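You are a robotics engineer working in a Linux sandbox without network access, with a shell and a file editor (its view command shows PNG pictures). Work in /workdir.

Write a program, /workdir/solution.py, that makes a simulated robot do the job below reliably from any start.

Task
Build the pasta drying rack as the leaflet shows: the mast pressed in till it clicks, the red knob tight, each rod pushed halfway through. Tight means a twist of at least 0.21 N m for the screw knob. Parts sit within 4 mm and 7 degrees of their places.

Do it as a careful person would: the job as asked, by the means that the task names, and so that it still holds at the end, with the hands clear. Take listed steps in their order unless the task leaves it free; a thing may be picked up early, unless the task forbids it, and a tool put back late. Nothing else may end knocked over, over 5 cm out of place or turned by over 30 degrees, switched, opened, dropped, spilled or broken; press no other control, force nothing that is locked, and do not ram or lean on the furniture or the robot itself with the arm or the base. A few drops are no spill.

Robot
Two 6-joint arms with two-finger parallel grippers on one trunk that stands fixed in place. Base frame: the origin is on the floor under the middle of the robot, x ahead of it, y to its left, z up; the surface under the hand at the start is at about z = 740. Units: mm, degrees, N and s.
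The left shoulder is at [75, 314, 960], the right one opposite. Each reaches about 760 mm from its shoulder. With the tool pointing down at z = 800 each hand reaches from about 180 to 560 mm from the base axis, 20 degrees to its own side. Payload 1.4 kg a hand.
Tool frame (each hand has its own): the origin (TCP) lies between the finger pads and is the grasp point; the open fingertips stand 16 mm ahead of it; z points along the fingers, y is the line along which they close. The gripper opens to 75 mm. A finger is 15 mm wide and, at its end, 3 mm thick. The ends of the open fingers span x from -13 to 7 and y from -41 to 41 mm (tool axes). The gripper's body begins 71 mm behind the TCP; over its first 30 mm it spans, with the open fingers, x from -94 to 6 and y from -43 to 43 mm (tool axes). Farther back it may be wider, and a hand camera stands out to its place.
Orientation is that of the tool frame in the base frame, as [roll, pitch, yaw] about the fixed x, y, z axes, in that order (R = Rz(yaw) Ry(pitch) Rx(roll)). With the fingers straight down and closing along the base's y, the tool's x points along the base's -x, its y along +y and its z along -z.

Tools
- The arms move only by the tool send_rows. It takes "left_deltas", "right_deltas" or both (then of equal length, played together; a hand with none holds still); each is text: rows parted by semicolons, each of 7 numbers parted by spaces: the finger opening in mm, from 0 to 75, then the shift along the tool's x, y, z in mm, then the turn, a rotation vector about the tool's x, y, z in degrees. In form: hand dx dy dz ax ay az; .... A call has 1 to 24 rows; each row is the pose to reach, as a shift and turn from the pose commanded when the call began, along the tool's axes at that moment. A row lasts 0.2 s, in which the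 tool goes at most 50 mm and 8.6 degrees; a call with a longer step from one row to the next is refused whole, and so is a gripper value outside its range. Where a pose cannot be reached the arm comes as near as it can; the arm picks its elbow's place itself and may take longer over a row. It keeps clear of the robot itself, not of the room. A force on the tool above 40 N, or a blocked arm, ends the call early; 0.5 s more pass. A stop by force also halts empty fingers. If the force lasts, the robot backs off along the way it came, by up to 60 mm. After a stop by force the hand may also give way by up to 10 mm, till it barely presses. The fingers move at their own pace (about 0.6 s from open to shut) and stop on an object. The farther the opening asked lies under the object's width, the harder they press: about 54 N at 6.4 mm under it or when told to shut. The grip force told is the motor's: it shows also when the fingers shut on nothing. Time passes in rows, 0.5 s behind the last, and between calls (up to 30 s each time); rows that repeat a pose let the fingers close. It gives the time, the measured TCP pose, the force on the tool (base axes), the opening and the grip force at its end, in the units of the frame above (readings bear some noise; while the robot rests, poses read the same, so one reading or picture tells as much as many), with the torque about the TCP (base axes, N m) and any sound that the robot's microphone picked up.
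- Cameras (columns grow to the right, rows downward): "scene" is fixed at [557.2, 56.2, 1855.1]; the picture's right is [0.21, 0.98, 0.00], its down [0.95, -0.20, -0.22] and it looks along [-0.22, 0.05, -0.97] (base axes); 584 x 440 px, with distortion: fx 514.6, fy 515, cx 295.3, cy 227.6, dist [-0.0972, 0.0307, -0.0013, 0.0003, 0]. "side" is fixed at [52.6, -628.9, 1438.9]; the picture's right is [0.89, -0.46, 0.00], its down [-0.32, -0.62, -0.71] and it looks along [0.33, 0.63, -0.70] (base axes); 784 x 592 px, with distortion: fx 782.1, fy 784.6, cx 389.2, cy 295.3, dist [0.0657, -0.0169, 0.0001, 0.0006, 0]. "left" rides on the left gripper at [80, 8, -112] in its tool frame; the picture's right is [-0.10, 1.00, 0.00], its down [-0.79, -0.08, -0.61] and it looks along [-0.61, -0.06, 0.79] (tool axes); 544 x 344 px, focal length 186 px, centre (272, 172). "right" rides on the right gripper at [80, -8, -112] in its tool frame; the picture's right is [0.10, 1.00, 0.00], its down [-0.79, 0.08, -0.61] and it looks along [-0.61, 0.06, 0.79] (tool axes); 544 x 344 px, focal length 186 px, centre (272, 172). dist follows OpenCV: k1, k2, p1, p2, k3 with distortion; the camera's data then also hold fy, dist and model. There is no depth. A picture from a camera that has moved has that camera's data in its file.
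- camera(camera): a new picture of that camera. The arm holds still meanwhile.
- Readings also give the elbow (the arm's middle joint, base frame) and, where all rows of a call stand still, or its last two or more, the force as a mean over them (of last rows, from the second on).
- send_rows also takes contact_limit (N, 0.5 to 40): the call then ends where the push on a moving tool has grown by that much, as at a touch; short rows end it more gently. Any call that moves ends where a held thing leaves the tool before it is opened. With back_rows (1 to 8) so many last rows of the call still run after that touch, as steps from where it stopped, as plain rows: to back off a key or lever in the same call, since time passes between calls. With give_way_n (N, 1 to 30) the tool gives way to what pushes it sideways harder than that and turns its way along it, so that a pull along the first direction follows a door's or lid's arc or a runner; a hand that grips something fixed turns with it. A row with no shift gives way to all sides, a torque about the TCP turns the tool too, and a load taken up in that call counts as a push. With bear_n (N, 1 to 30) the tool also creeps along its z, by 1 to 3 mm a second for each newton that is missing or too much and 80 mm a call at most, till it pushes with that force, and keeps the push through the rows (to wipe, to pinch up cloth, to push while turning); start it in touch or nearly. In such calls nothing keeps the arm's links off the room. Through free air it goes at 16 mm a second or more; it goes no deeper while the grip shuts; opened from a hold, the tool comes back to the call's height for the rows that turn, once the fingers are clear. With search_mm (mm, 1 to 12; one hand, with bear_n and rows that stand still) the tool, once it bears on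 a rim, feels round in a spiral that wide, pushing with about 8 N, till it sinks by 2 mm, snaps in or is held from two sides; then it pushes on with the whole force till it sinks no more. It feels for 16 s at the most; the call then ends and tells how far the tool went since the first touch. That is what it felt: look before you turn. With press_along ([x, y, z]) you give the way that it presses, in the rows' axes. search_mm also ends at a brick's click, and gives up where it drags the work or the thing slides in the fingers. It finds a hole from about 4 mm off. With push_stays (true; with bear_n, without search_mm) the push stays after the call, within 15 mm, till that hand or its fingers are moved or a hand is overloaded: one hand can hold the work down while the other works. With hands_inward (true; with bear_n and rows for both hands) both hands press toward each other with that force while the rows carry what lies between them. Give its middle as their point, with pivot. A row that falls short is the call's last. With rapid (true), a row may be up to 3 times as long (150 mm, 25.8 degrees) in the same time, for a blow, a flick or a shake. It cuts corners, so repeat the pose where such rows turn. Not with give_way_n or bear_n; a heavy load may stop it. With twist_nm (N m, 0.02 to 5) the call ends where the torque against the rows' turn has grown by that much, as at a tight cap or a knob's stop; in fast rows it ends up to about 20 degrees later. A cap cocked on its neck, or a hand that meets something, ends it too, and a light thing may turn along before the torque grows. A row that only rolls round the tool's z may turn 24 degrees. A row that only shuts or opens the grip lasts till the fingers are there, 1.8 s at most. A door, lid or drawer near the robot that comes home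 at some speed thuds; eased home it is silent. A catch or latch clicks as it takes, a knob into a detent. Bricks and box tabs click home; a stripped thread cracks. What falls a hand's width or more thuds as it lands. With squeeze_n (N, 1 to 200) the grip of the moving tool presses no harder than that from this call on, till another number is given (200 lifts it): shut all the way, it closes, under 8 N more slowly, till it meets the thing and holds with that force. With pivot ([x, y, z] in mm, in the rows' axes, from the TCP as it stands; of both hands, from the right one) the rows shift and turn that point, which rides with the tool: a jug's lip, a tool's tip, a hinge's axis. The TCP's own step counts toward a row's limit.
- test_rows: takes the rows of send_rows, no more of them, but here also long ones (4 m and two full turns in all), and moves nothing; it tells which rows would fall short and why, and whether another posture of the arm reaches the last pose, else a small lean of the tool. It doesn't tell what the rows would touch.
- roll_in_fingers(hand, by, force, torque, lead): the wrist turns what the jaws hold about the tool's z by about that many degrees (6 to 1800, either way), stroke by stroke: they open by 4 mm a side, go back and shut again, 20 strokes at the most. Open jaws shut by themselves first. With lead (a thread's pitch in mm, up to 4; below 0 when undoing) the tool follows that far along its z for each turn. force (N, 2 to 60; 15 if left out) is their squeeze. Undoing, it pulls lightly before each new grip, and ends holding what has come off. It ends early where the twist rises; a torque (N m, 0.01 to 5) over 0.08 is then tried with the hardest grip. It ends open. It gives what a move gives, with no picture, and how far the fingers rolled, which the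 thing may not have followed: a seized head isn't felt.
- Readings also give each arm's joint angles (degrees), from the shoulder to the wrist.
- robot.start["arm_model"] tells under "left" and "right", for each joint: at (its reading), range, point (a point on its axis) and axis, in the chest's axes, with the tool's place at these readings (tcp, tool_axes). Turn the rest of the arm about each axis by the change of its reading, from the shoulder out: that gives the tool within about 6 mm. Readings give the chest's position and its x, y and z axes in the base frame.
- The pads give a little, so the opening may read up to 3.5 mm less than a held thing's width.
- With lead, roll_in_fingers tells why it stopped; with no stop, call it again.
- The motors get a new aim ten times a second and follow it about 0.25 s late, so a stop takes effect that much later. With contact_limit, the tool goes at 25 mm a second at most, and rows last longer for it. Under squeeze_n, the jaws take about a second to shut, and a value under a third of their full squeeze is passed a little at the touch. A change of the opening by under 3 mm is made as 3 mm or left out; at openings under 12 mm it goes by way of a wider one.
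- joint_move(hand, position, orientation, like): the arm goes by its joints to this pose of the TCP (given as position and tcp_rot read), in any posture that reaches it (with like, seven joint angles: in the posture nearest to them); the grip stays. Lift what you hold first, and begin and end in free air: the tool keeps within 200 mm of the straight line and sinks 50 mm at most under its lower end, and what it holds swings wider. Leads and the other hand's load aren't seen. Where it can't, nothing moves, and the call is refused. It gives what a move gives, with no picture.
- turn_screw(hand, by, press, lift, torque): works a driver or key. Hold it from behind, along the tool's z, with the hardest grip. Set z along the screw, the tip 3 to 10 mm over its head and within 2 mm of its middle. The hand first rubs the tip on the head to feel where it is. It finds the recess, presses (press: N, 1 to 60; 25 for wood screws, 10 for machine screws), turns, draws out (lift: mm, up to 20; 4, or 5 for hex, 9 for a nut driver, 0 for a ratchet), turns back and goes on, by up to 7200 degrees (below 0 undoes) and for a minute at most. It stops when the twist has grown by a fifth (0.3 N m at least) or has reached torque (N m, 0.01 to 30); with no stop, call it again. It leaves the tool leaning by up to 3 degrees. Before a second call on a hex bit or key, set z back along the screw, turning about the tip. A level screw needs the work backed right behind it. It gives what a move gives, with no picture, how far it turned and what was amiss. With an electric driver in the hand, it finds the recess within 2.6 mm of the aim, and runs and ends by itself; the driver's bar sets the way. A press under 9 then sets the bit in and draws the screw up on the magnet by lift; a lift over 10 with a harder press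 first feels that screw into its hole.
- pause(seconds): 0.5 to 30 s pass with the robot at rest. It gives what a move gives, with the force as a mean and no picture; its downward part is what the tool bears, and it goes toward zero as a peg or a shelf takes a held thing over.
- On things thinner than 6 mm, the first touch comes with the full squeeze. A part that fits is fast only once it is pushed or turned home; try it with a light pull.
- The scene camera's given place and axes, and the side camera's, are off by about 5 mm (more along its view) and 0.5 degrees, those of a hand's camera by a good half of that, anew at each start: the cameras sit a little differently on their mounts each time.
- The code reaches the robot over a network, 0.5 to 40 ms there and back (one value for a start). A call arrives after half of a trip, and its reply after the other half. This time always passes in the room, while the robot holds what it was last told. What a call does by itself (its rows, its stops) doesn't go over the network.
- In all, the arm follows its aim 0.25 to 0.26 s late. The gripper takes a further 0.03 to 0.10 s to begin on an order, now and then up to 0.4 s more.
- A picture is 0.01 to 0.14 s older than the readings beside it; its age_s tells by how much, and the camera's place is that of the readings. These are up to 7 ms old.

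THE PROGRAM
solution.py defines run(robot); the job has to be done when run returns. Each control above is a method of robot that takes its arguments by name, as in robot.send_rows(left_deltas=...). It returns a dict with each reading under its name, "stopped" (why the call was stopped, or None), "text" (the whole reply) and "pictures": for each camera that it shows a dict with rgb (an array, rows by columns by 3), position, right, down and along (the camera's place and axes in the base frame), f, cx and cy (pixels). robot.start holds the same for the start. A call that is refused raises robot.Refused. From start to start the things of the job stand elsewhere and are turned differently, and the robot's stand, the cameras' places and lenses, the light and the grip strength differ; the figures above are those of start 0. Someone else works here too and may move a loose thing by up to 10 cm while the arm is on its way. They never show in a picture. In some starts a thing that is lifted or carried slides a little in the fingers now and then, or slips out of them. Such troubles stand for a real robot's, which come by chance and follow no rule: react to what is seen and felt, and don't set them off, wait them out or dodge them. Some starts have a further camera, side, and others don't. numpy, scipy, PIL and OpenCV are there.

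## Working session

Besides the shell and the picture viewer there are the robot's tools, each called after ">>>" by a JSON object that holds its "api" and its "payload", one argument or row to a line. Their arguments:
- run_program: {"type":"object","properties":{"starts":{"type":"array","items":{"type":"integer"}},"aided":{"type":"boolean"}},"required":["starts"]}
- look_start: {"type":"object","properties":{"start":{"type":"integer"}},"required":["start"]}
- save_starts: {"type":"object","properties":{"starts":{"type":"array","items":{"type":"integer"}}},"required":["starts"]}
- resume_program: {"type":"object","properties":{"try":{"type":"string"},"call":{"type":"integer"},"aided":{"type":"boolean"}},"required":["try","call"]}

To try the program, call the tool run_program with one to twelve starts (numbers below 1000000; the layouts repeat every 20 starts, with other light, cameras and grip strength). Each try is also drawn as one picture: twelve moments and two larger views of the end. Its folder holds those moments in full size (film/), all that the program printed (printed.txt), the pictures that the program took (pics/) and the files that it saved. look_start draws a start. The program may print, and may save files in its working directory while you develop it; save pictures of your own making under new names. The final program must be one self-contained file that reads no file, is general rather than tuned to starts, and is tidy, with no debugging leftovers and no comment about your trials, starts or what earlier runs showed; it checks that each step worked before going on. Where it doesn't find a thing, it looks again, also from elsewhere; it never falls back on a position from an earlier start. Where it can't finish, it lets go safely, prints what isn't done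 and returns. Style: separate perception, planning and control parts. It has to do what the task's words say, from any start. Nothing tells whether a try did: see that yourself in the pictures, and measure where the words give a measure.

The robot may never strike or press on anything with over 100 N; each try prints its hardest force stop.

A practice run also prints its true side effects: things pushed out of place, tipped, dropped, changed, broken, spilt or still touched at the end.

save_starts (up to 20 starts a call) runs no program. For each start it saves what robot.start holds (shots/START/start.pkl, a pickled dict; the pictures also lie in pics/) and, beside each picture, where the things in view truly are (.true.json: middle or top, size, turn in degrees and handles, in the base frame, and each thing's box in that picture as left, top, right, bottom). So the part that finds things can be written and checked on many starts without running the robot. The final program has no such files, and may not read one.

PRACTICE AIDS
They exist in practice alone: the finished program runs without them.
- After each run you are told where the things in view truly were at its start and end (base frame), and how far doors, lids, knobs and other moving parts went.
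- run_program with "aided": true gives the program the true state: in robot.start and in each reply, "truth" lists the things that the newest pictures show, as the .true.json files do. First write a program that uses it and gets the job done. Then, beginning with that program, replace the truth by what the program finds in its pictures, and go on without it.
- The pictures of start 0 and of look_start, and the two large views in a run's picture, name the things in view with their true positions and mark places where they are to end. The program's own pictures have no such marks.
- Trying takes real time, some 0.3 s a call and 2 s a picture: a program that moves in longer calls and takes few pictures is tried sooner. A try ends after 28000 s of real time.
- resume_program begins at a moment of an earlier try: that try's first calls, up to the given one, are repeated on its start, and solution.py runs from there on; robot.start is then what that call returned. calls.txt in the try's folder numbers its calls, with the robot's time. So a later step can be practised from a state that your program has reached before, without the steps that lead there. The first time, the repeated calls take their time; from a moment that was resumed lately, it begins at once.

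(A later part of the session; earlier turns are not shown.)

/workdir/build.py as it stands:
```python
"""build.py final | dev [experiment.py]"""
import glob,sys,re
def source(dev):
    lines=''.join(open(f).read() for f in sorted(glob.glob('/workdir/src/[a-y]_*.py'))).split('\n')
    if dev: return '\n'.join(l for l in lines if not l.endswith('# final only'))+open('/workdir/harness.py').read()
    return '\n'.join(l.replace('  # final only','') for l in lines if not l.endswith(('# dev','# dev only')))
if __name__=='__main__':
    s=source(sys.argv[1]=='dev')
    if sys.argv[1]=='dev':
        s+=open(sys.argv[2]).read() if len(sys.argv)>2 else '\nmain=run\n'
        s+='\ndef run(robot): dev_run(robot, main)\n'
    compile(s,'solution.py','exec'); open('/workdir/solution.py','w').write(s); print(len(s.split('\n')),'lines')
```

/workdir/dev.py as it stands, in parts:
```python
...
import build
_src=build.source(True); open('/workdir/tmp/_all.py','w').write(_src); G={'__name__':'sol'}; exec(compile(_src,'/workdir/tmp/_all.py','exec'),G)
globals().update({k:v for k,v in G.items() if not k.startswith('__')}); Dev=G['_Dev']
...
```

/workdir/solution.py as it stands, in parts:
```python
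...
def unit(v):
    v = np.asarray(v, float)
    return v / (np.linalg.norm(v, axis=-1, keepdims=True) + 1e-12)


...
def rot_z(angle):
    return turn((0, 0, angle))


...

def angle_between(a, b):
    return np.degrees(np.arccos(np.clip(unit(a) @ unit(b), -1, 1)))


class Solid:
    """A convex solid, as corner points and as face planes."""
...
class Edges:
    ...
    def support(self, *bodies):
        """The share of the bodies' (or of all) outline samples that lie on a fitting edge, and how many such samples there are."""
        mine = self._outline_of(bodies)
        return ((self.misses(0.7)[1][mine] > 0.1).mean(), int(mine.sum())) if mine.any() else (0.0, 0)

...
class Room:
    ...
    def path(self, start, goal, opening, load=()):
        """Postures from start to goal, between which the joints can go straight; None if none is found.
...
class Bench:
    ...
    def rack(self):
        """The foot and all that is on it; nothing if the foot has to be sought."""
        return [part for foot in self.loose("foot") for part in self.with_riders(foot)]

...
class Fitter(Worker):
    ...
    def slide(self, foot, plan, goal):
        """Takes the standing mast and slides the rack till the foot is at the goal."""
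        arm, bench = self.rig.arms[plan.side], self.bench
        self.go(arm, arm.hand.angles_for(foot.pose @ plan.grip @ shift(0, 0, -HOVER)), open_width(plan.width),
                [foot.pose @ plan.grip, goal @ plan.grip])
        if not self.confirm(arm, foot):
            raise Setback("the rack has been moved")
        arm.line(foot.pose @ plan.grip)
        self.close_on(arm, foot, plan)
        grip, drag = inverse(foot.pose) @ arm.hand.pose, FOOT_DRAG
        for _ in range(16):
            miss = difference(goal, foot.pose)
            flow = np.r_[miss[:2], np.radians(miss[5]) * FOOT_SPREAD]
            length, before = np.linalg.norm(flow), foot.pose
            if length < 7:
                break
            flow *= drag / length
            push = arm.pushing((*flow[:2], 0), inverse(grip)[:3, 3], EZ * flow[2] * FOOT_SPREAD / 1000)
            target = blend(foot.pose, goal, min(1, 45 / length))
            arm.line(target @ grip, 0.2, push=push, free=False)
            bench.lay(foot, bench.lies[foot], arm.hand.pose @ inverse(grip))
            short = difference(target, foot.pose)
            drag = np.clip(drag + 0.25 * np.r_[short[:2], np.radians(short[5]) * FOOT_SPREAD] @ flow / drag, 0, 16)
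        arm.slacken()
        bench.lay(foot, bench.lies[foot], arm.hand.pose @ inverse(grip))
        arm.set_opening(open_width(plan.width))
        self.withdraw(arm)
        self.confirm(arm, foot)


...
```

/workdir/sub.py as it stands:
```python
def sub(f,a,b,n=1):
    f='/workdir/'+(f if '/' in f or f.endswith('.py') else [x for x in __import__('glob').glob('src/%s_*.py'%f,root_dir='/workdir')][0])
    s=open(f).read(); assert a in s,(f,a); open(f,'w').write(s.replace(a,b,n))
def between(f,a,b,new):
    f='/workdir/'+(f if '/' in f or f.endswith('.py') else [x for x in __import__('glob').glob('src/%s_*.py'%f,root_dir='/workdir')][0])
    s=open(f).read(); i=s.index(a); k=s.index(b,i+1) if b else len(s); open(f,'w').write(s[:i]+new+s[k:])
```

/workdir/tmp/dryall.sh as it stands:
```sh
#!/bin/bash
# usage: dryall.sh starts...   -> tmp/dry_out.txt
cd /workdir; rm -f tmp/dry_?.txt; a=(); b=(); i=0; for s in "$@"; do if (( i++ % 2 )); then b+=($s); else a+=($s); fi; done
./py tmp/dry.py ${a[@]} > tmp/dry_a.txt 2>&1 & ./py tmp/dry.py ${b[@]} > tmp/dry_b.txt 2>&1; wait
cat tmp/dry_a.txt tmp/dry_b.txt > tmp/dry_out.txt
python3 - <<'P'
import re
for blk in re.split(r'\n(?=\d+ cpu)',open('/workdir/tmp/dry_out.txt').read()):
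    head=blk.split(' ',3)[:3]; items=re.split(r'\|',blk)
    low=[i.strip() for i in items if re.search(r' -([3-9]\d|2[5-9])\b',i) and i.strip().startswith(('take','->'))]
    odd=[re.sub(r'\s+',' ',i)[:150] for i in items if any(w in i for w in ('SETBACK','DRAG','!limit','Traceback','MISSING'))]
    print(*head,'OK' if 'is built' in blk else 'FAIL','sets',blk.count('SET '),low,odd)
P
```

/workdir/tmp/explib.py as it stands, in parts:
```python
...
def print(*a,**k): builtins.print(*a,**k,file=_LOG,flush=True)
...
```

```bash
cd /workdir; grep -n "angle_between" src/*.py harness.py dev.py | cut -c1-120; python3 - <<'EOF'
import sys; sys.path.insert(0,'/workdir')
from sub import *
sub('a','''def angle_between(a, b):
    return np.degrees(np.arccos(np.clip(unit(a) @ unit(b), -1, 1)))


''','')
sub('k','length, before = np.linalg.norm(flow), foot.pose','length = np.linalg.norm(flow)')
s=open('/workdir/build.py').read()
s=s.replace("sorted(glob.glob('/workdir/src/[a-y]_*.py'))","sorted(glob.glob('/workdir/src/[a-y]_*.py'),key=lambda f:f.replace('i_bench','e_zbench'))")
open('/workdir/build.py','w').write(s)
EOF
python3 build.py final; awk 'length>140{print FILENAME": "FNR}' src/*.py | head -20; awk 'length>140{print FNR": "$0}' solution.py; sed -n 520,1140p solution.py
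```

```text
src/a_geometry.py:117:def angle_between(a, b):
3117 lines
src/g_grasps.py: 236
src/i_bench.py: 98
src/l_job.py: 41
src/l_job.py: 74
1236:         if not rack or rack[0] in unsure or not any(share < 0.65 and count > 30 for share, count in (edges.support(*rack) for edges in found)):
1770:     alike = [(yaw, rot_z(roll)) for yaw in np.arange(0, 360, lie.period or 90) for roll in range(0, 360, 90 if body.kind == "mast" else 360)]
    return bodies + [Body("link", poses[k], shape=shape) for k, shape in LINK_SHAPES.items()]


LINK_SHAPES = {1: Shape(BLACK).add_solid(drum(44, (-115, 300), 8)), 2: Shape(BLACK).add_solid(drum(46, (-20, 280), 8, -55)),
               3: Shape(BLACK).add_solid(box((-100, -10), both(34), (0, 108)))}
STAND = Body("stand", np.eye(4), shape=Shape(BLACK).add_solid(box((-80, 170), both(425), (792, 850)))
             .add_solid(box((-85, -15), both(35), (850, 1400))).add_solid(box((-170, 60), both(120), (1400, 1650)))
             .add_solid(box((18, 102), (258, 342), (850, 995))).add_solid(box((18, 102), (-342, -258), (850, 995))))


# =====================================================================================
# Perception: pictures, edges and the fitting of poses to them
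# =====================================================================================

MAT_TINT = np.array([-0.185, 0.185])
OUTLINE_BIAS = 0.15


def ramp(value, low, high):
    return np.clip((value - low) / (high - low), 0, 1)


def tints(rgb):
    """Log ratios red/green and green/blue, and log brightness."""
    logs = np.log(cv2.GaussianBlur(rgb, (0, 0), 0.7) + 4)
    return logs[..., 0] - logs[..., 1], logs[..., 1] - logs[..., 2], logs.mean(-1)


def colour_cast(rgb):
    """A camera's colour cast, taken from the green table top."""
    red, yellow, light = tints(np.asarray(rgb, np.float32))
    green = (yellow - red > 0.26) & (red < -0.06) & (yellow < 0.4) & (light > 3.8)
    return np.median([red[green], yellow[green]], axis=1) - MAT_TINT if green.sum() > 2000 else np.zeros(2)


def given_pose(data):
    axes = Rotation.from_matrix(np.column_stack([data["right"], data["down"], data["along"]])).as_matrix()
    return frame(data["position"], *axes.T)


class Picture:
    """A picture with its lens. Its pose has x to the right, y down and z along the view."""

    def __init__(self, camera, data, cast=(0.0, 0.0)):
        self.camera, self.pose = camera, camera.pose
        self.focal = np.array([data["f"], data.get("fy", data["f"])], float)
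        self.centre = np.array([data["cx"], data["cy"]], float) - 0.5
        self.dist = np.asarray(data.get("dist", np.zeros(5)), float)
        self.rgb = np.asarray(data["rgb"], np.float32)
        self.size = np.array(self.rgb.shape[1::-1])
        red, yellow, self.light = tints(self.rgb)
        self.red, self.yellow = red - np.float32(cast[0]), yellow - np.float32(cast[1])
        self.screens = []
        self._maps = {}

    def frozen(self):
        """The picture with a camera that no fit moves."""
        picture = copy.copy(self)
        picture.camera, picture.screens = Frame(self.pose), [body.at(body.pose) for body in self.screens]
        return picture

    def blank(self):
        """The picture's lens alone, to tell what the camera would see."""
        picture = copy.copy(self)
        picture.rgb = picture.red = picture.yellow = picture.light = picture._maps = None
        return picture

    def bare(self):
        picture = copy.copy(self)
        picture.screens = []
        return picture

    def likeness(self, material, blur=0.0):
        """Per pixel, from 0 to 1: how much it looks like the material."""
        if (material, blur) not in self._maps:
            red, yellow, light = self.red, self.yellow, self.light
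            if blur:
                like = cv2.GaussianBlur(self.likeness(material), (0, 0), blur)
            elif material == WOOD:
                like = (ramp(red, -0.03, 0.05) * ramp(red + yellow, 0.2, 0.33) * ramp(red - 0.25 * yellow, 0.2, 0.13)
                        * ramp(light, 2.9, 3.4))
            elif material == BROWN:
                like = (ramp(red, 0.04, 0.18) * ramp(red - 0.25 * yellow + 0.12 * (4.2 - light), 0.06, 0.15)
                        * ramp(red - yellow, 0.42, 0.25) * ramp(light, 5.0, 4.7))
                fringe = cv2.dilate(cv2.blur(like, (2, 2)), np.ones((5, 5))) * ramp(red, -0.06, 0.04) * ramp(light, 5.0, 4.7)
                like = np.maximum(like, fringe)
            elif material == RED:
                like = ramp(red - 0.6 * yellow, 0.15, 0.4)
            elif material == MARBLE:
                like = ramp(yellow - red, 0.27, 0.15) * ramp(red + yellow, 0.33, 0.2) * ramp(light, 4.1, 4.6)
            elif material == BLACK:
                like = ramp(np.hypot(red, yellow), 0.2, 0.1) * ramp(light, 4.75, 4.4)
            elif material == MAT:
                like = ramp(red, -0.04, -0.11) * ramp(yellow - red, 0.12, 0.24)
            else:
                like = np.full(red.shape, 0.5)
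            self._maps[material, blur] = like.astype(np.float32)
        return self._maps[material, blur]

    def pixels(self, local):
        xy = local[..., :2] / np.maximum(local[..., 2:], 1e-3)
        if self.dist.any():
            k1, k2, p1, p2, k3 = self.dist
            x, y = np.clip(xy[..., 0], -3, 3), np.clip(xy[..., 1], -3, 3)
            r2 = x * x + y * y
            s = np.minimum(r2, 1.2)
            gain = 1 + s * (k1 + s * (k2 + s * k3))
            xy = np.stack([x * gain + 2 * p1 * x * y + p2 * (r2 + 2 * x * x),
                           y * gain + p1 * (r2 + 2 * y * y) + 2 * p2 * x * y], -1)
        return np.clip(xy * self.focal + self.centre, -3e3, 3e3)

    def project(self, points):
        """Pixels of points, and whether they lie in the picture."""
        local = (points - self.pose[:3, 3]) @ self.pose[:3, :3]
        pixels = self.pixels(local)
        return pixels, (local[..., 2] > 15) & ((pixels > 3) & (pixels < self.size - 4)).all(-1)

    def slopes(self, points):
        """Pixels of points, and their change for a millimetre along each base axis."""
        pixels = self.project(points[:, None] + np.vstack([np.zeros(3), np.eye(3) * 0.01]))[0]
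        return pixels[:, 0], (pixels[:, 1:] - pixels[:, :1]) * 100

    def rays(self, pixels):
        lens = np.array([[self.focal[0], 0, self.centre[0]], [0, self.focal[1], self.centre[1]], [0, 0, 1]])
        xy = cv2.undistortPoints(np.asarray(pixels, float).reshape(-1, 1, 2), lens, self.dist).reshape(-1, 2)
        return np.column_stack([xy, np.ones(len(xy))]) @ self.pose[:3, :3].T

    def on_plane(self, pixels, height):
        rays = self.rays(pixels)
        return self.pose[:3, 3] + rays * ((height - self.pose[2, 3]) / np.minimum(rays[:, 2:], -1e-3))


def lookup(image, pixels):
    pixels = np.ascontiguousarray(pixels, np.float32)
    return cv2.remap(image, pixels, None, cv2.INTER_LINEAR, borderMode=cv2.BORDER_REPLICATE)


def hidden(eye, points, bodies, grow=-0.6):
    """Which points some body hides from the eye."""
    covered = np.zeros(len(points), bool)
    if not len(points):
        return covered
    ways = points - eye
    lengths = (ways * ways).sum(1)
    for body in bodies:
        pose = body.pose
        for solid in body.shape.solids:
            to_middle = place(pose, solid.middle) - eye
            along = ways @ to_middle
            share = np.clip(along / lengths, 0, 1)
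            miss = share * (share * lengths - 2 * along) + to_middle @ to_middle
            near = np.flatnonzero((miss < (solid.radius + abs(grow)) ** 2) & ~covered)
            if len(near):
                back = inverse(pose)
                covered[near] = solid.entry(place(back, eye), place(back, points[near]), grow) < 1
    return covered


class Edges:
    """The edge samples of some bodies that a picture should show, and the edges that it does show near them."""

    def __init__(self, picture, bodies, others=()):
        self.picture, self.bodies = picture, list(bodies)
        columns = [np.concatenate(c) for c in zip(*(self._facing(k, body) for k, body in enumerate(self.bodies)))]
        eye = picture.pose[:3, 3]
        keep = ~hidden(eye, columns[0], self.bodies + [b for b in others if b not in self.bodies])
        keep[keep] = ~hidden(eye, columns[0][keep], picture.screens, 1.5)
        points, self.local, along, out, self.outline, self.inner, self.material, self.owner = (c[keep] for c in columns)
        self.pixels, slopes = picture.slopes(points)
        tangent = unit(np.einsum("nk,nkd->nd", along, slopes))
        self.normal = tangent[:, ::-1] * (1, -1)
        self.normal *= np.sign(np.einsum("nk,nkd,nd->n", out, slopes, self.normal))[:, None]

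    def _facing(self, number, body):
        shape, pose = body.shape, body.pose
        to_eye = unit(place(inverse(pose), self.picture.pose[:3, 3]) - shape.point)
        front_a, front_b = (to_eye * shape.face_a).sum(1), (to_eye * shape.face_b).sum(1)
        lesser, greater = np.minimum(front_a, front_b), np.maximum(front_a, front_b)
        corner, limb = unit(shape.face_a + shape.face_b), shape.side != 0
        out = unit(cross(shape.along, to_eye))
        out *= np.where(limb, shape.side, np.sign((out * corner).sum(1) + 1e-9))[:, None]
        crease = ~limb & ~shape.inner & (lesser > 0.15)
        outline = limb | (~shape.inner & (lesser < 0.02) & (greater > 0.02))
        local = shape.point + np.where(crease[:, None], corner, out) * shape.radius[:, None]
        points = place(pose, local)
        use = (crease | outline | (shape.inner & (front_a > 0.3))) & (np.abs((to_eye * shape.along).sum(1)) < 0.97)
        use &= self.picture.project(points)[1]
        return (points[use], local[use], shape.along[use] @ pose[:3, :3].T, out[use] @ pose[:3, :3].T, outline[use],
                shape.inner[use], shape.materials[use], np.full(use.sum(), number))

    def __len__(self):
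        return len(self.owner)

    def points(self):
        poses = np.array([body.pose for body in self.bodies])[self.owner]
        return np.einsum("nij,nj->ni", poses[:, :3, :3], self.local) + poses[:, :3, 3]

    def likeness(self, pixels, blur=0.0, chosen=slice(None)):
        """How much the picture looks like each sample's material at pixels[sample, :]."""
        like, materials = np.zeros(pixels.shape[:2], np.float32), self.material[chosen]
        for material in np.unique(materials):
            like[materials == material] = lookup(self.picture.likeness(material, blur), pixels[materials == material])
        return like

    def search(self, reach):
        """Notes the three likeliest edges within reach of each sample: their offsets and their merits."""
        if not len(self):
            self.merit = self.found = np.zeros((0, 3))
            return
        steps = np.arange(-reach - 2.5, reach + 2.6, 0.5)
        line = self.pixels[:, None] + steps[:, None] * self.normal[:, None]
        aside = (self.normal[:, ::-1] * (0.8, -0.8))[:, None]
        colour = sum(lookup(self.picture.rgb, line + k * aside) for k in (-1, 0, 1)) / 3
        change = colour[:, 2:] + np.roll(colour, -1, 1)[:, 2:] * 0.5 - colour[:, :-2] - np.roll(colour, 1, 1)[:, :-2] * 0.5
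        grey = change.mean(-1, keepdims=True)
        strength = np.sqrt(grey[..., 0] ** 2 + 1.5 * ((change - grey) ** 2).sum(-1))
        like = self.likeness(line)
        before, here, after = strength[:, 3:-5], strength[:, 4:-4], strength[:, 5:-3]
        inside, outside = np.maximum(like[:, 2:-8], like[:, :-10]), np.minimum(like[:, 8:-2], like[:, 10:])
        fitting = np.where(self.outline[:, None], (0.08 + inside) * (1.08 - 0.75 * outside),
                           np.where(self.inner[:, None], 0.4 * inside, 0.5 * np.minimum(inside, outside)))
        fitting[self.material == STEEL] = 0.5
        contrast = here / (0.12 * colour.mean(-1)[:, 5:-5] + 6)
        merit = np.where((here >= before) & (here > after), fitting * contrast ** 2 / (1 + contrast ** 2), 0)
        offset = steps[5:-5] + 0.25 * (after - before) / np.maximum(2 * here - before - after, 1e-3)
        best = np.argsort(-merit, axis=1)[:, :3]
        self.merit = np.take_along_axis(merit, best, 1)
        self.found = np.where(self.merit > 0, np.take_along_axis(offset, best, 1), 0)

    def misses(self, spread):
        """Per sample: its distance in pixels from its edge, the trust in that, and the distance's slope."""
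        points = self.points()
        pixels, slopes = self.picture.slopes(points)
        gaps = (((pixels - self.pixels) * self.normal).sum(1) - OUTLINE_BIAS * self.outline)[:, None] - self.found
        odds = self.merit * np.exp(-0.5 * (gaps / spread) ** 2)
        total = odds.sum(1) + 1e-9
        trust = total / (total + 0.12) * (odds * self.merit).sum(1) / total
        return (odds * gaps).sum(1) / total, trust, np.einsum("nkd,nd->nk", slopes, self.normal), points

    def _outline_of(self, bodies):
        numbers = [number for number, body in enumerate(self.bodies) if body in bodies or not bodies]
        return self.outline & (self.material != STEEL) & np.isin(self.owner, numbers)

    def support(self, *bodies):
        """The share of the bodies' (or of all) outline samples that lie on a fitting edge, and how many such samples there are."""
        mine = self._outline_of(bodies)
        return ((self.misses(0.7)[1][mine] > 0.1).mean(), int(mine.sum())) if mine.any() else (0.0, 0)

    def belies(self, body):
        """Whether the table top shows where the body is thought to be."""
        (share, count), mine = self.support(body), self._outline_of([body])
        if share >= 0.4 or count < (40 if body.kind == "foot" else 16) or np.ptp(self.pixels[mine], axis=0).max() < 12:
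            return False
        return lookup(self.picture.likeness(MAT), (self.pixels - 2 * self.normal)[mine, None]).mean() > 0.3


def evidence(found, bodies):
    """How well the edges that were found bear out the bodies' poses: about the number of samples for them less those against."""
    total = 0.0
    for edges, body in itertools.product(found, bodies):
        if len(edges) and body in edges.bodies:
            mine = (edges.owner == edges.bodies.index(body)) & (edges.material != STEEL)
            hits = np.minimum(edges.misses(0.6)[1] / np.where(edges.outline, 0.25, 0.12), 1)
            total += np.where(edges.outline, hits - 0.5, 0.7 * hits - 0.2)[mine].sum()
    return total


class Estimator:
    """One joint Gaussian over the arms' errors, the cameras' places and the parts' poses."""

    EDGE_SIGMA = 0.6
    SHARED_SIGMA = np.array([0.12, 0.12, 0.2])

    def __init__(self):
        self.frames, self.covariance = [], np.zeros((0, 0))

    def add(self, frame, sigma):
        start, sigma = len(self.covariance), np.ravel(sigma)
        frame.slot = slice(start, start + len(sigma))
        self.frames.append(frame)
        self.covariance = np.pad(self.covariance, (0, len(sigma)))
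        self.covariance[frame.slot, frame.slot] = np.diag(sigma ** 2)
< truncated lines 291-377 >
...s[..., 3:], points[:, None])) @ picture.pose[:3, :3]
            local = (points - picture.pose[:3, 3]) @ picture.pose[:3, :3]
            if at is None:
                seen = (ways[..., :2] - ways[..., 2:] * (local[:, :2] / local[:, 2:])[:, None]) / local[:, 2:, None]
                strongest = np.linalg.eigh(np.einsum("nid,njd->ij", seen, seen))[1][:, -6:]
                modes, ways = modes @ strongest, np.einsum("nid,ij->njd", ways, strongest)
                at, spread = np.zeros(6), np.eye(6) * 1.5
            across, best = edges.normal[chosen, None] * (blur + 0.5), np.zeros(6)
            for count in (draws, draws // 3):
                steps = best + rng.standard_normal((count, 6)) @ np.linalg.cholesky(spread).T
                steps[0] = best
                pixels = picture.pixels(local[:, None] + steps @ ways)
                scores = (edges.likeness(pixels - across, blur, chosen) - edges.likeness(pixels + across, blur, chosen)).mean(0)
                order = np.argsort(caution * ((at + steps) ** 2).sum(1) - scores)
                best = steps[order[0]]
                offsets = steps[order[:count // 16]] - best
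                spread = 0.75 * offsets.T @ offsets / len(offsets) + 0.12 * spread
            at, gone = at + best, gone + modes @ best
            self.correct(modes @ best)
            picture.pose = picture.camera.pose
        return gone

    def fit(self, pictures, bodies, others=(), reaches=(5, 3, 2), gone=0.0):
        """Moves cameras and bodies till the bodies' edges lie on those in the pictures. Gives each picture's edges."""
        prior = np.linalg.inv(self.covariance + 1e-8 * np.eye(len(self.covariance)))
        gone = gone + np.zeros(len(prior))
        for reach in reaches:
            self._follow(pictures)
            found = [Edges(picture, bodies, others) for picture in pictures]
            for edges in found:
                edges.search(reach)
            for spread in np.geomspace(0.5 * reach, max(0.2 * reach, 0.6), 3):
                matrix, pull = prior.copy(), -prior @ gone
                for edges in found:
                    self._weigh(edges, spread, matrix, pull)
                step = np.linalg.solve(matrix, pull)
                self.correct(step)
                self._follow(pictures)
                gone += step
        covariance = np.linalg.inv(matrix)
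        self.covariance = (covariance + covariance.T) / 2
        return found

    def foreseen(self, picture, bodies, others):
        """Lessens the doubt as far as the picture would, if it showed the bodies where they are thought to be."""
        picture.pose = picture.camera.pose
        matrix = np.linalg.inv(self.covariance + 1e-8 * np.eye(len(self.covariance)))
        edges = Edges(picture, bodies, others)
        edges.found, edges.merit = np.zeros((len(edges), 1)), np.where(edges.outline, 0.5, 0.15)[:, None]
        self._weigh(edges, self.EDGE_SIGMA, matrix, np.zeros(len(matrix)))
        self.covariance = np.linalg.inv(matrix)

    @staticmethod
    def _follow(pictures):
        for picture in pictures:
            picture.pose = picture.camera.pose

    def _weigh(self, edges, spread, matrix, pull):
        """Adds what the edges tell. Those of one body may share a small shift and swelling in the picture."""
        if not len(edges):
            return
        gaps, trust, slopes, points = edges.misses(spread)
        rows = np.column_stack([slopes, cross(points, slopes), edges.normal, edges.outline, gaps])
        weights, camera = trust / max(self.EDGE_SIGMA, spread) ** 2, self.twists(edges.picture.camera)
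        for number in np.unique(edges.owner):
            mine = edges.owner == number
            sums = (rows[mine].T * weights[mine]) @ rows[mine]
            sums -= sums[:, 6:9] @ np.linalg.solve(sums[6:9, 6:9] + np.diag(self.SHARED_SIGMA ** -2), sums[6:9])
            twists = self.twists(edges.bodies[number]) - camera
            matrix += twists.T @ sums[:6, :6] @ twists
            pull -= twists.T @ sums[:6, 9]


# =====================================================================================
# Perception: finding parts that lie on the table
# =====================================================================================

CELL = 3.0
WHOLE_TABLE = (90.0, -850.0), (1080.0, 850.0)
LYING_SIGMA = np.array([6, 6, 0.15, 0.1, 0.1, 8])


@functools.cache
def probes(lie):
    """Points round a lying part's footprint (less the mast's steel stud), just inside and just outside it: (sector, point, xy)."""
    half = int(lie.size[:2].max() / 2) + 12
    footprint = np.zeros((2 * half + 1, 2 * half + 1), np.uint8)
    for solid in SHAPES[lie.kind].solids[:-1 if lie.kind == "mast" else None]:
        corners = np.round(place(lie.pose, solid.corners)[:, :2] + half).astype(np.int32)
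        cv2.fillConvexPoly(footprint, cv2.convexHull(corners), 1)
    rings = []
    for image, gap in ((footprint, 3.5), (1 - footprint, 5.0)):
        ring = np.argwhere(np.abs(cv2.distanceTransform(image, cv2.DIST_L2, 5) - gap - 0.5) <= 0.5)[:, ::-1] - half
        length, width = lie.size[:2] / 2
        at_end = np.abs(ring[:, 0]) - length > np.abs(ring[:, 1]) - width - 1
        quarter = 2 + (ring[:, 0] > 0) + 2 * (ring[:, 1] > 0)
        sector = np.where(at_end, ring[:, 0] > 0, quarter)
        if lie.kind == "mast":
            sector = np.where((ring[:, 0] < ring[:, 0].min() + 9) | (ring[:, 0] > ring[:, 0].max() - 9), ring[:, 0] > 0, quarter)
        members = [ring[sector == k] for k in range(6)]
        members = [m[np.argsort(np.arctan2(*(m - m.mean(0) * 0.5).T))] for m in members]
        rings.append(np.array([m[((np.arange(6) + 0.5) * len(m) / 6).astype(int)] for m in members]))
    return rings


class TopView:
    """A picture laid flat at several heights over a part of the table, less what known things hide."""

    def __init__(self, picture, known, window=WHOLE_TABLE):
        self.picture, self.known, self.origin = picture, list(known), np.array(window[0])
        self.grid = np.stack(np.meshgrid(*(np.arange(low, high, CELL) for low, high in zip(*window)), indexing="ij"), -1)
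        coarse = np.stack(np.meshgrid(*(np.arange(1.0, size, 3) for size in picture.size)), -1)
        eye, spots = picture.pose[:3, 3], picture.on_plane(coarse, TABLE_Z)
        spots = eye + unit(spots - eye) * np.minimum(np.linalg.norm(spots - eye, axis=1), 2500)[:, None]
        small = [body for body in known if body.kind != "leaflet"]
        masks = hidden(eye, spots, picture.screens + [b for b in known if b.kind == "leaflet"], 3), hidden(eye, spots, small, 1)
        self.screened, self.taken = (cv2.resize(mask.reshape(coarse.shape[:2]).astype(np.float32), tuple(picture.size))
                                     for mask in masks)
        self._pixels = {}

    def flat(self, image, height):
        if height not in self._pixels:
            pixels, inside = self.picture.project(np.dstack([self.grid, np.full(self.grid.shape[:2], height)]))
            self._pixels[height] = np.where(inside[..., None], pixels, -9).astype(np.float32)
        return cv2.remap(image, self._pixels[height], None, cv2.INTER_LINEAR)

    def mat(self):
        return self.flat(self.picture.likeness(MAT) * (1 - self.screened), TABLE_Z)

    def table_span(self):
        """The least and the greatest x and y of the largest stretch of table top; None if there is none."""
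        mat = cv2.morphologyEx((self.mat() > 0.6).astype(np.uint8), cv2.MORPH_OPEN, np.ones((7, 7)))
        labels = cv2.connectedComponents(cv2.dilate(mat | (self.flat(self.screened, TABLE_Z) > 0.5), np.ones((9, 9))))[1]
        if not mat.any():
            return None
        cells = np.argwhere(mat & (labels == np.bincount(labels[mat > 0]).argmax()))
        return self.origin + CELL * np.percentile(cells, (0.05, 99.95), axis=0)

    def leaflet(self, table):
        """The leaflet, by its white sheet with the table top before it and beside it; None if it doesn't show."""
        mat, paper = (self.picture.likeness(material) * (1 - self.screened) for material in (MAT, MARBLE))
        pad, across = 100, np.linspace(-200, 200, 21)
        floor, sheet = np.pad(self.flat(mat - paper, TABLE_Z), pad), np.pad(self.flat(paper - mat, TABLE_Z + 10), pad)
        cells = np.argwhere((np.roll(floor, 3, 0) > 0.4) & (np.roll(sheet, -4, 0) > 0.3))
        ahead = self.origin[0] + CELL * (cells[:, 0] - pad)
        cells = cells[(table[0, 0] + 200 < ahead) & (ahead < table[1, 0] - 90)]
        best = 0.9, None
        for yaw in np.arange(-30, 31, 1.5) if len(cells) else ():
            def mean(image, forward, aside):
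                spots = np.stack(np.broadcast_arrays(forward, aside), -1) @ rot_z(yaw)[:2, :2].T
                return image[tuple((cells[:, None] + np.round(spots / CELL).astype(int)).transpose(2, 0, 1))].mean(1)
            score = mean(floor, -7, across) + mean(sheet, 13, across) + 0.3 * mean(floor, 8, np.array([-240, -224, 224, 240]))
            if score.max() > best[0]:
                best = score.max(), shift(*self.origin + CELL * (cells[score.argmax()] - pad), TABLE_Z) @ rot_z(yaw)
        return None if best[1] is None else Body("leaflet", best[1] @ rot_y(30))

    def candidates(self, lie, count):
        """The places and turns at which the lie fits the colours best: (score, x, y, yaw)."""
        like = self.picture.likeness(SHAPES[lie.kind].material) * (1 - self.screened) * (1 - self.taken)
        low, middle, high = (self.flat(like, height) for height in lie.heights)
        unseen = 1 - self.flat(1 - self.screened, lie.heights[1])
        inside = cv2.GaussianBlur(middle, (0, 0), 0.4) + 0.3 * unseen
        outside = np.minimum(low, high) + 0.15 * unseen
        likely = cv2.dilate(middle, np.ones((7, 7) if lie.size[1] > 20 and lie.size[2] > 10 else (3, 3))) > 0.5
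        likely &= cv2.blur(self.mat(), (int(lie.size[1] / CELL) + 25,) * 2) > 0.08
        cells = np.argwhere(likely)
        if not len(cells):
            return []
        pad = int(lie.size[:2].max() / CELL)
        inside, outside = np.pad(inside, pad), np.pad(outside, pad)
        strides = np.array([inside.shape[1], 1])
        index, inside, outside = (cells + pad) @ strides, inside.ravel(), outside.ravel()
        best, best_yaw = np.zeros(len(cells)), np.zeros(len(cells))
        for yaw in np.arange(0, max(lie.period, 1), min(15, 540 / lie.size[0])):
            within, without = (np.round(ring @ rot_z(yaw)[:2, :2].T / CELL).astype(int) @ strides for ring in probes(lie))
            hopeful = np.flatnonzero(inside[index[:, None] + within[:, 3]].mean(1) > 0.45)
            at = index[hopeful, None, None]
            sectors = inside[at + within].mean(2) - outside[at + without].mean(2)
            score = 0.65 * sectors.mean(1) + 0.35 * sectors.min(1)
            better = score > best[hopeful]
            best[hopeful[better]], best_yaw[hopeful[better]] = score[better], yaw
        found, places = [], self.origin + cells * CELL
        while len(found) < count and best.max() > 0.52:
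            k = best.argmax()
            found.append((best[k], *places[k], best_yaw[k]))
            off = np.abs((places - places[k]) @ rot_z(best_yaw[k])[:2, :2])
            best[(off < lie.size[:2] / 2 + 8).all(1)] = 0
        return found

    def check(self, lie, pose):
        """Fits one candidate to the edges. Gives it, and how well its edges were found."""
        estimator, body = Estimator(), Body(lie.kind, pose)
        estimator.restart(body, pose, LYING_SIGMA, axes=shift(*body.middle))
        picture = self.picture.frozen()
        reach = int(np.clip(5 * picture.focal[0] / np.linalg.norm(body.middle - picture.pose[:3, 3]), 3, 8))
        edges = estimator.fit([picture], [body], self.known, (reach, 2))[0]
        share, count = edges.support()
        whole = Edges(picture.bare(), [body]).outline.sum()
        holes = edges.misses(0.7)[1][edges.inner] > 0.06
        share *= min(1, count / max(0.6 * whole, 8))
        return body.at(body.pose), share, holes.mean() if len(holes) > 3 else 0.8, self._filling(body)

    def _filling(self, body):
        """How well the body's colour fills its outline and how far the table top shows round it."""
        picture, eye = self.picture, self.picture.pose[:3, 3]
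        corners = picture.project(place(body.pose, body.shape.corners))[0]
        low, high = np.maximum(corners.min(0) - 6, 0), np.minimum(corners.max(0) + 6, picture.size)
        if (high - low).min() < 3:
            return 0.0
        stride = max(1.0, np.sqrt(np.prod(high - low) / 4000))
        pixels = np.stack(np.meshgrid(*(np.arange(a, b, stride) for a, b in zip(low, high))), -1)
        covered = hidden(eye, eye + 3000 * unit(picture.rays(pixels)), [body], 0).reshape(pixels.shape[:2]).astype(np.uint8)
        near, far = (cv2.dilate(covered, np.ones((n, n))) for n in (3, 7))
        plain = 1 - np.maximum(lookup(self.screened, pixels), lookup(self.taken, pixels))
        alike, mat = (lookup(picture.likeness(material), pixels) for material in (body.shape.material, MAT))
        holed = np.maximum(alike, 0.8 * (1 - mat) * ramp(lookup(picture.light, pixels), 4.2, 3.8))
        shares = [(like * area * plain).sum() / ((area * plain).sum() + 1)
                  for like, area in ((holed, covered), (np.maximum(mat, 0.65 * (1 - alike)), far - near))]
        return shares[0] * shares[1]


def overlap(a, b):
    """Whether two bodies take up the same room."""
    for one, other in ((a, b), (b, a)):
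        points = np.vstack([solid.middle + (solid.corners - solid.middle) * share for solid in one.shape.solids
                            for share in np.linspace(0, 0.9, 10)])
        points = place(inverse(other.pose) @ one.pose, points)
        if min(solid.clearance(points).min() for solid in other.shape.solids) < -3:
            return True
    return False


def find_parts(picture, kinds, known, window=WHOLE_TABLE, any_lie=False):
    """Finds as many as it can of the kinds, which may repeat. Gives (body, lie) for each."""
    kinds, found = list(kinds), []
    while kinds:
        view, offers = TopView(picture, known + [body for body, _ in found], window), []
        for lie in LIES:
            if lie.kind in kinds and (lie.usual or any_lie):
                for score, *spot in view.candidates(lie, kinds.count(lie.kind) + 2):
                    body, share, holes, filling = view.check(lie, lie.at(*spot))
                    if share > 0.8 and holes > 0.72 and filling > 0.55:
                        offers.append((score + share + filling + 0.3 * holes + 0.05 * lie.usual, body, lie))
        before = len(found)
        for _, body, lie in sorted(offers, key=lambda offer: -offer[0]):
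            if body.kind in kinds and not any(overlap(body, other) for other in known + [b for b, _ in found]):
                kinds.remove(body.kind)
                found.append((body, lie))
        if len(found) == before:
            break
    return found
```

```bash
cd /workdir; python3 - <<'EOF'
import sys; sys.path.insert(0,'/workdir')
from sub import *
sub('i','''        if not rack or rack[0] in unsure or not any(share < 0.65 and count > 30 for share, count in (edges.support(*rack) for edges in found)):
''','''        supports = (edges.support(*rack) for edges in found)
        if not rack or rack[0] in unsure or not any(share < 0.65 and count > 30 for share, count in supports):
''')
sub('g','''    alike = [(yaw, rot_z(roll)) for yaw in np.arange(0, 360, lie.period or 90) for roll in range(0, 360, 90 if body.kind == "mast" else 360)]
''','''    rolls = range(0, 360, 90 if body.kind == "mast" else 360)
    alike = [(yaw, rot_z(roll)) for yaw in np.arange(0, 360, lie.period or 90) for roll in rolls]
''')
EOF
python3 build.py dev; timeout 550 tmp/dryall.sh 0 1 4 7 12 15 1101 1102 1103 1104; python3 build.py final; cp -r src tmp/src_036; cp solution.py tmp/final_036.py; python3 -c "
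import importlib.util as u; s=u.spec_from_file_location('s','/workdir/solution.py'); m=u.module_from_spec(s); s.loader.exec_module(m); print(m.run)"
```

```text
3238 lines
0 cpu 15 OK sets 1 [] []
4 cpu 18 OK sets 0 [] []
12 cpu 20 OK sets 4 [] []
1101 cpu 18 OK sets 1 [] []
1103 cpu 14 OK sets 1 [] []
1 cpu 17 OK sets 1 [] ['DRAG short block [210.00 246.00] [70.00 -2.00] -31 3']
7 cpu 22 OK sets 3 [] []
15 cpu 24 OK sets 2 [] []
1102 cpu 14 OK sets 1 [] []
1104 cpu 17 OK sets 0 [] []
3119 lines
<function run at 0x7fa8ac0d99e0>
```

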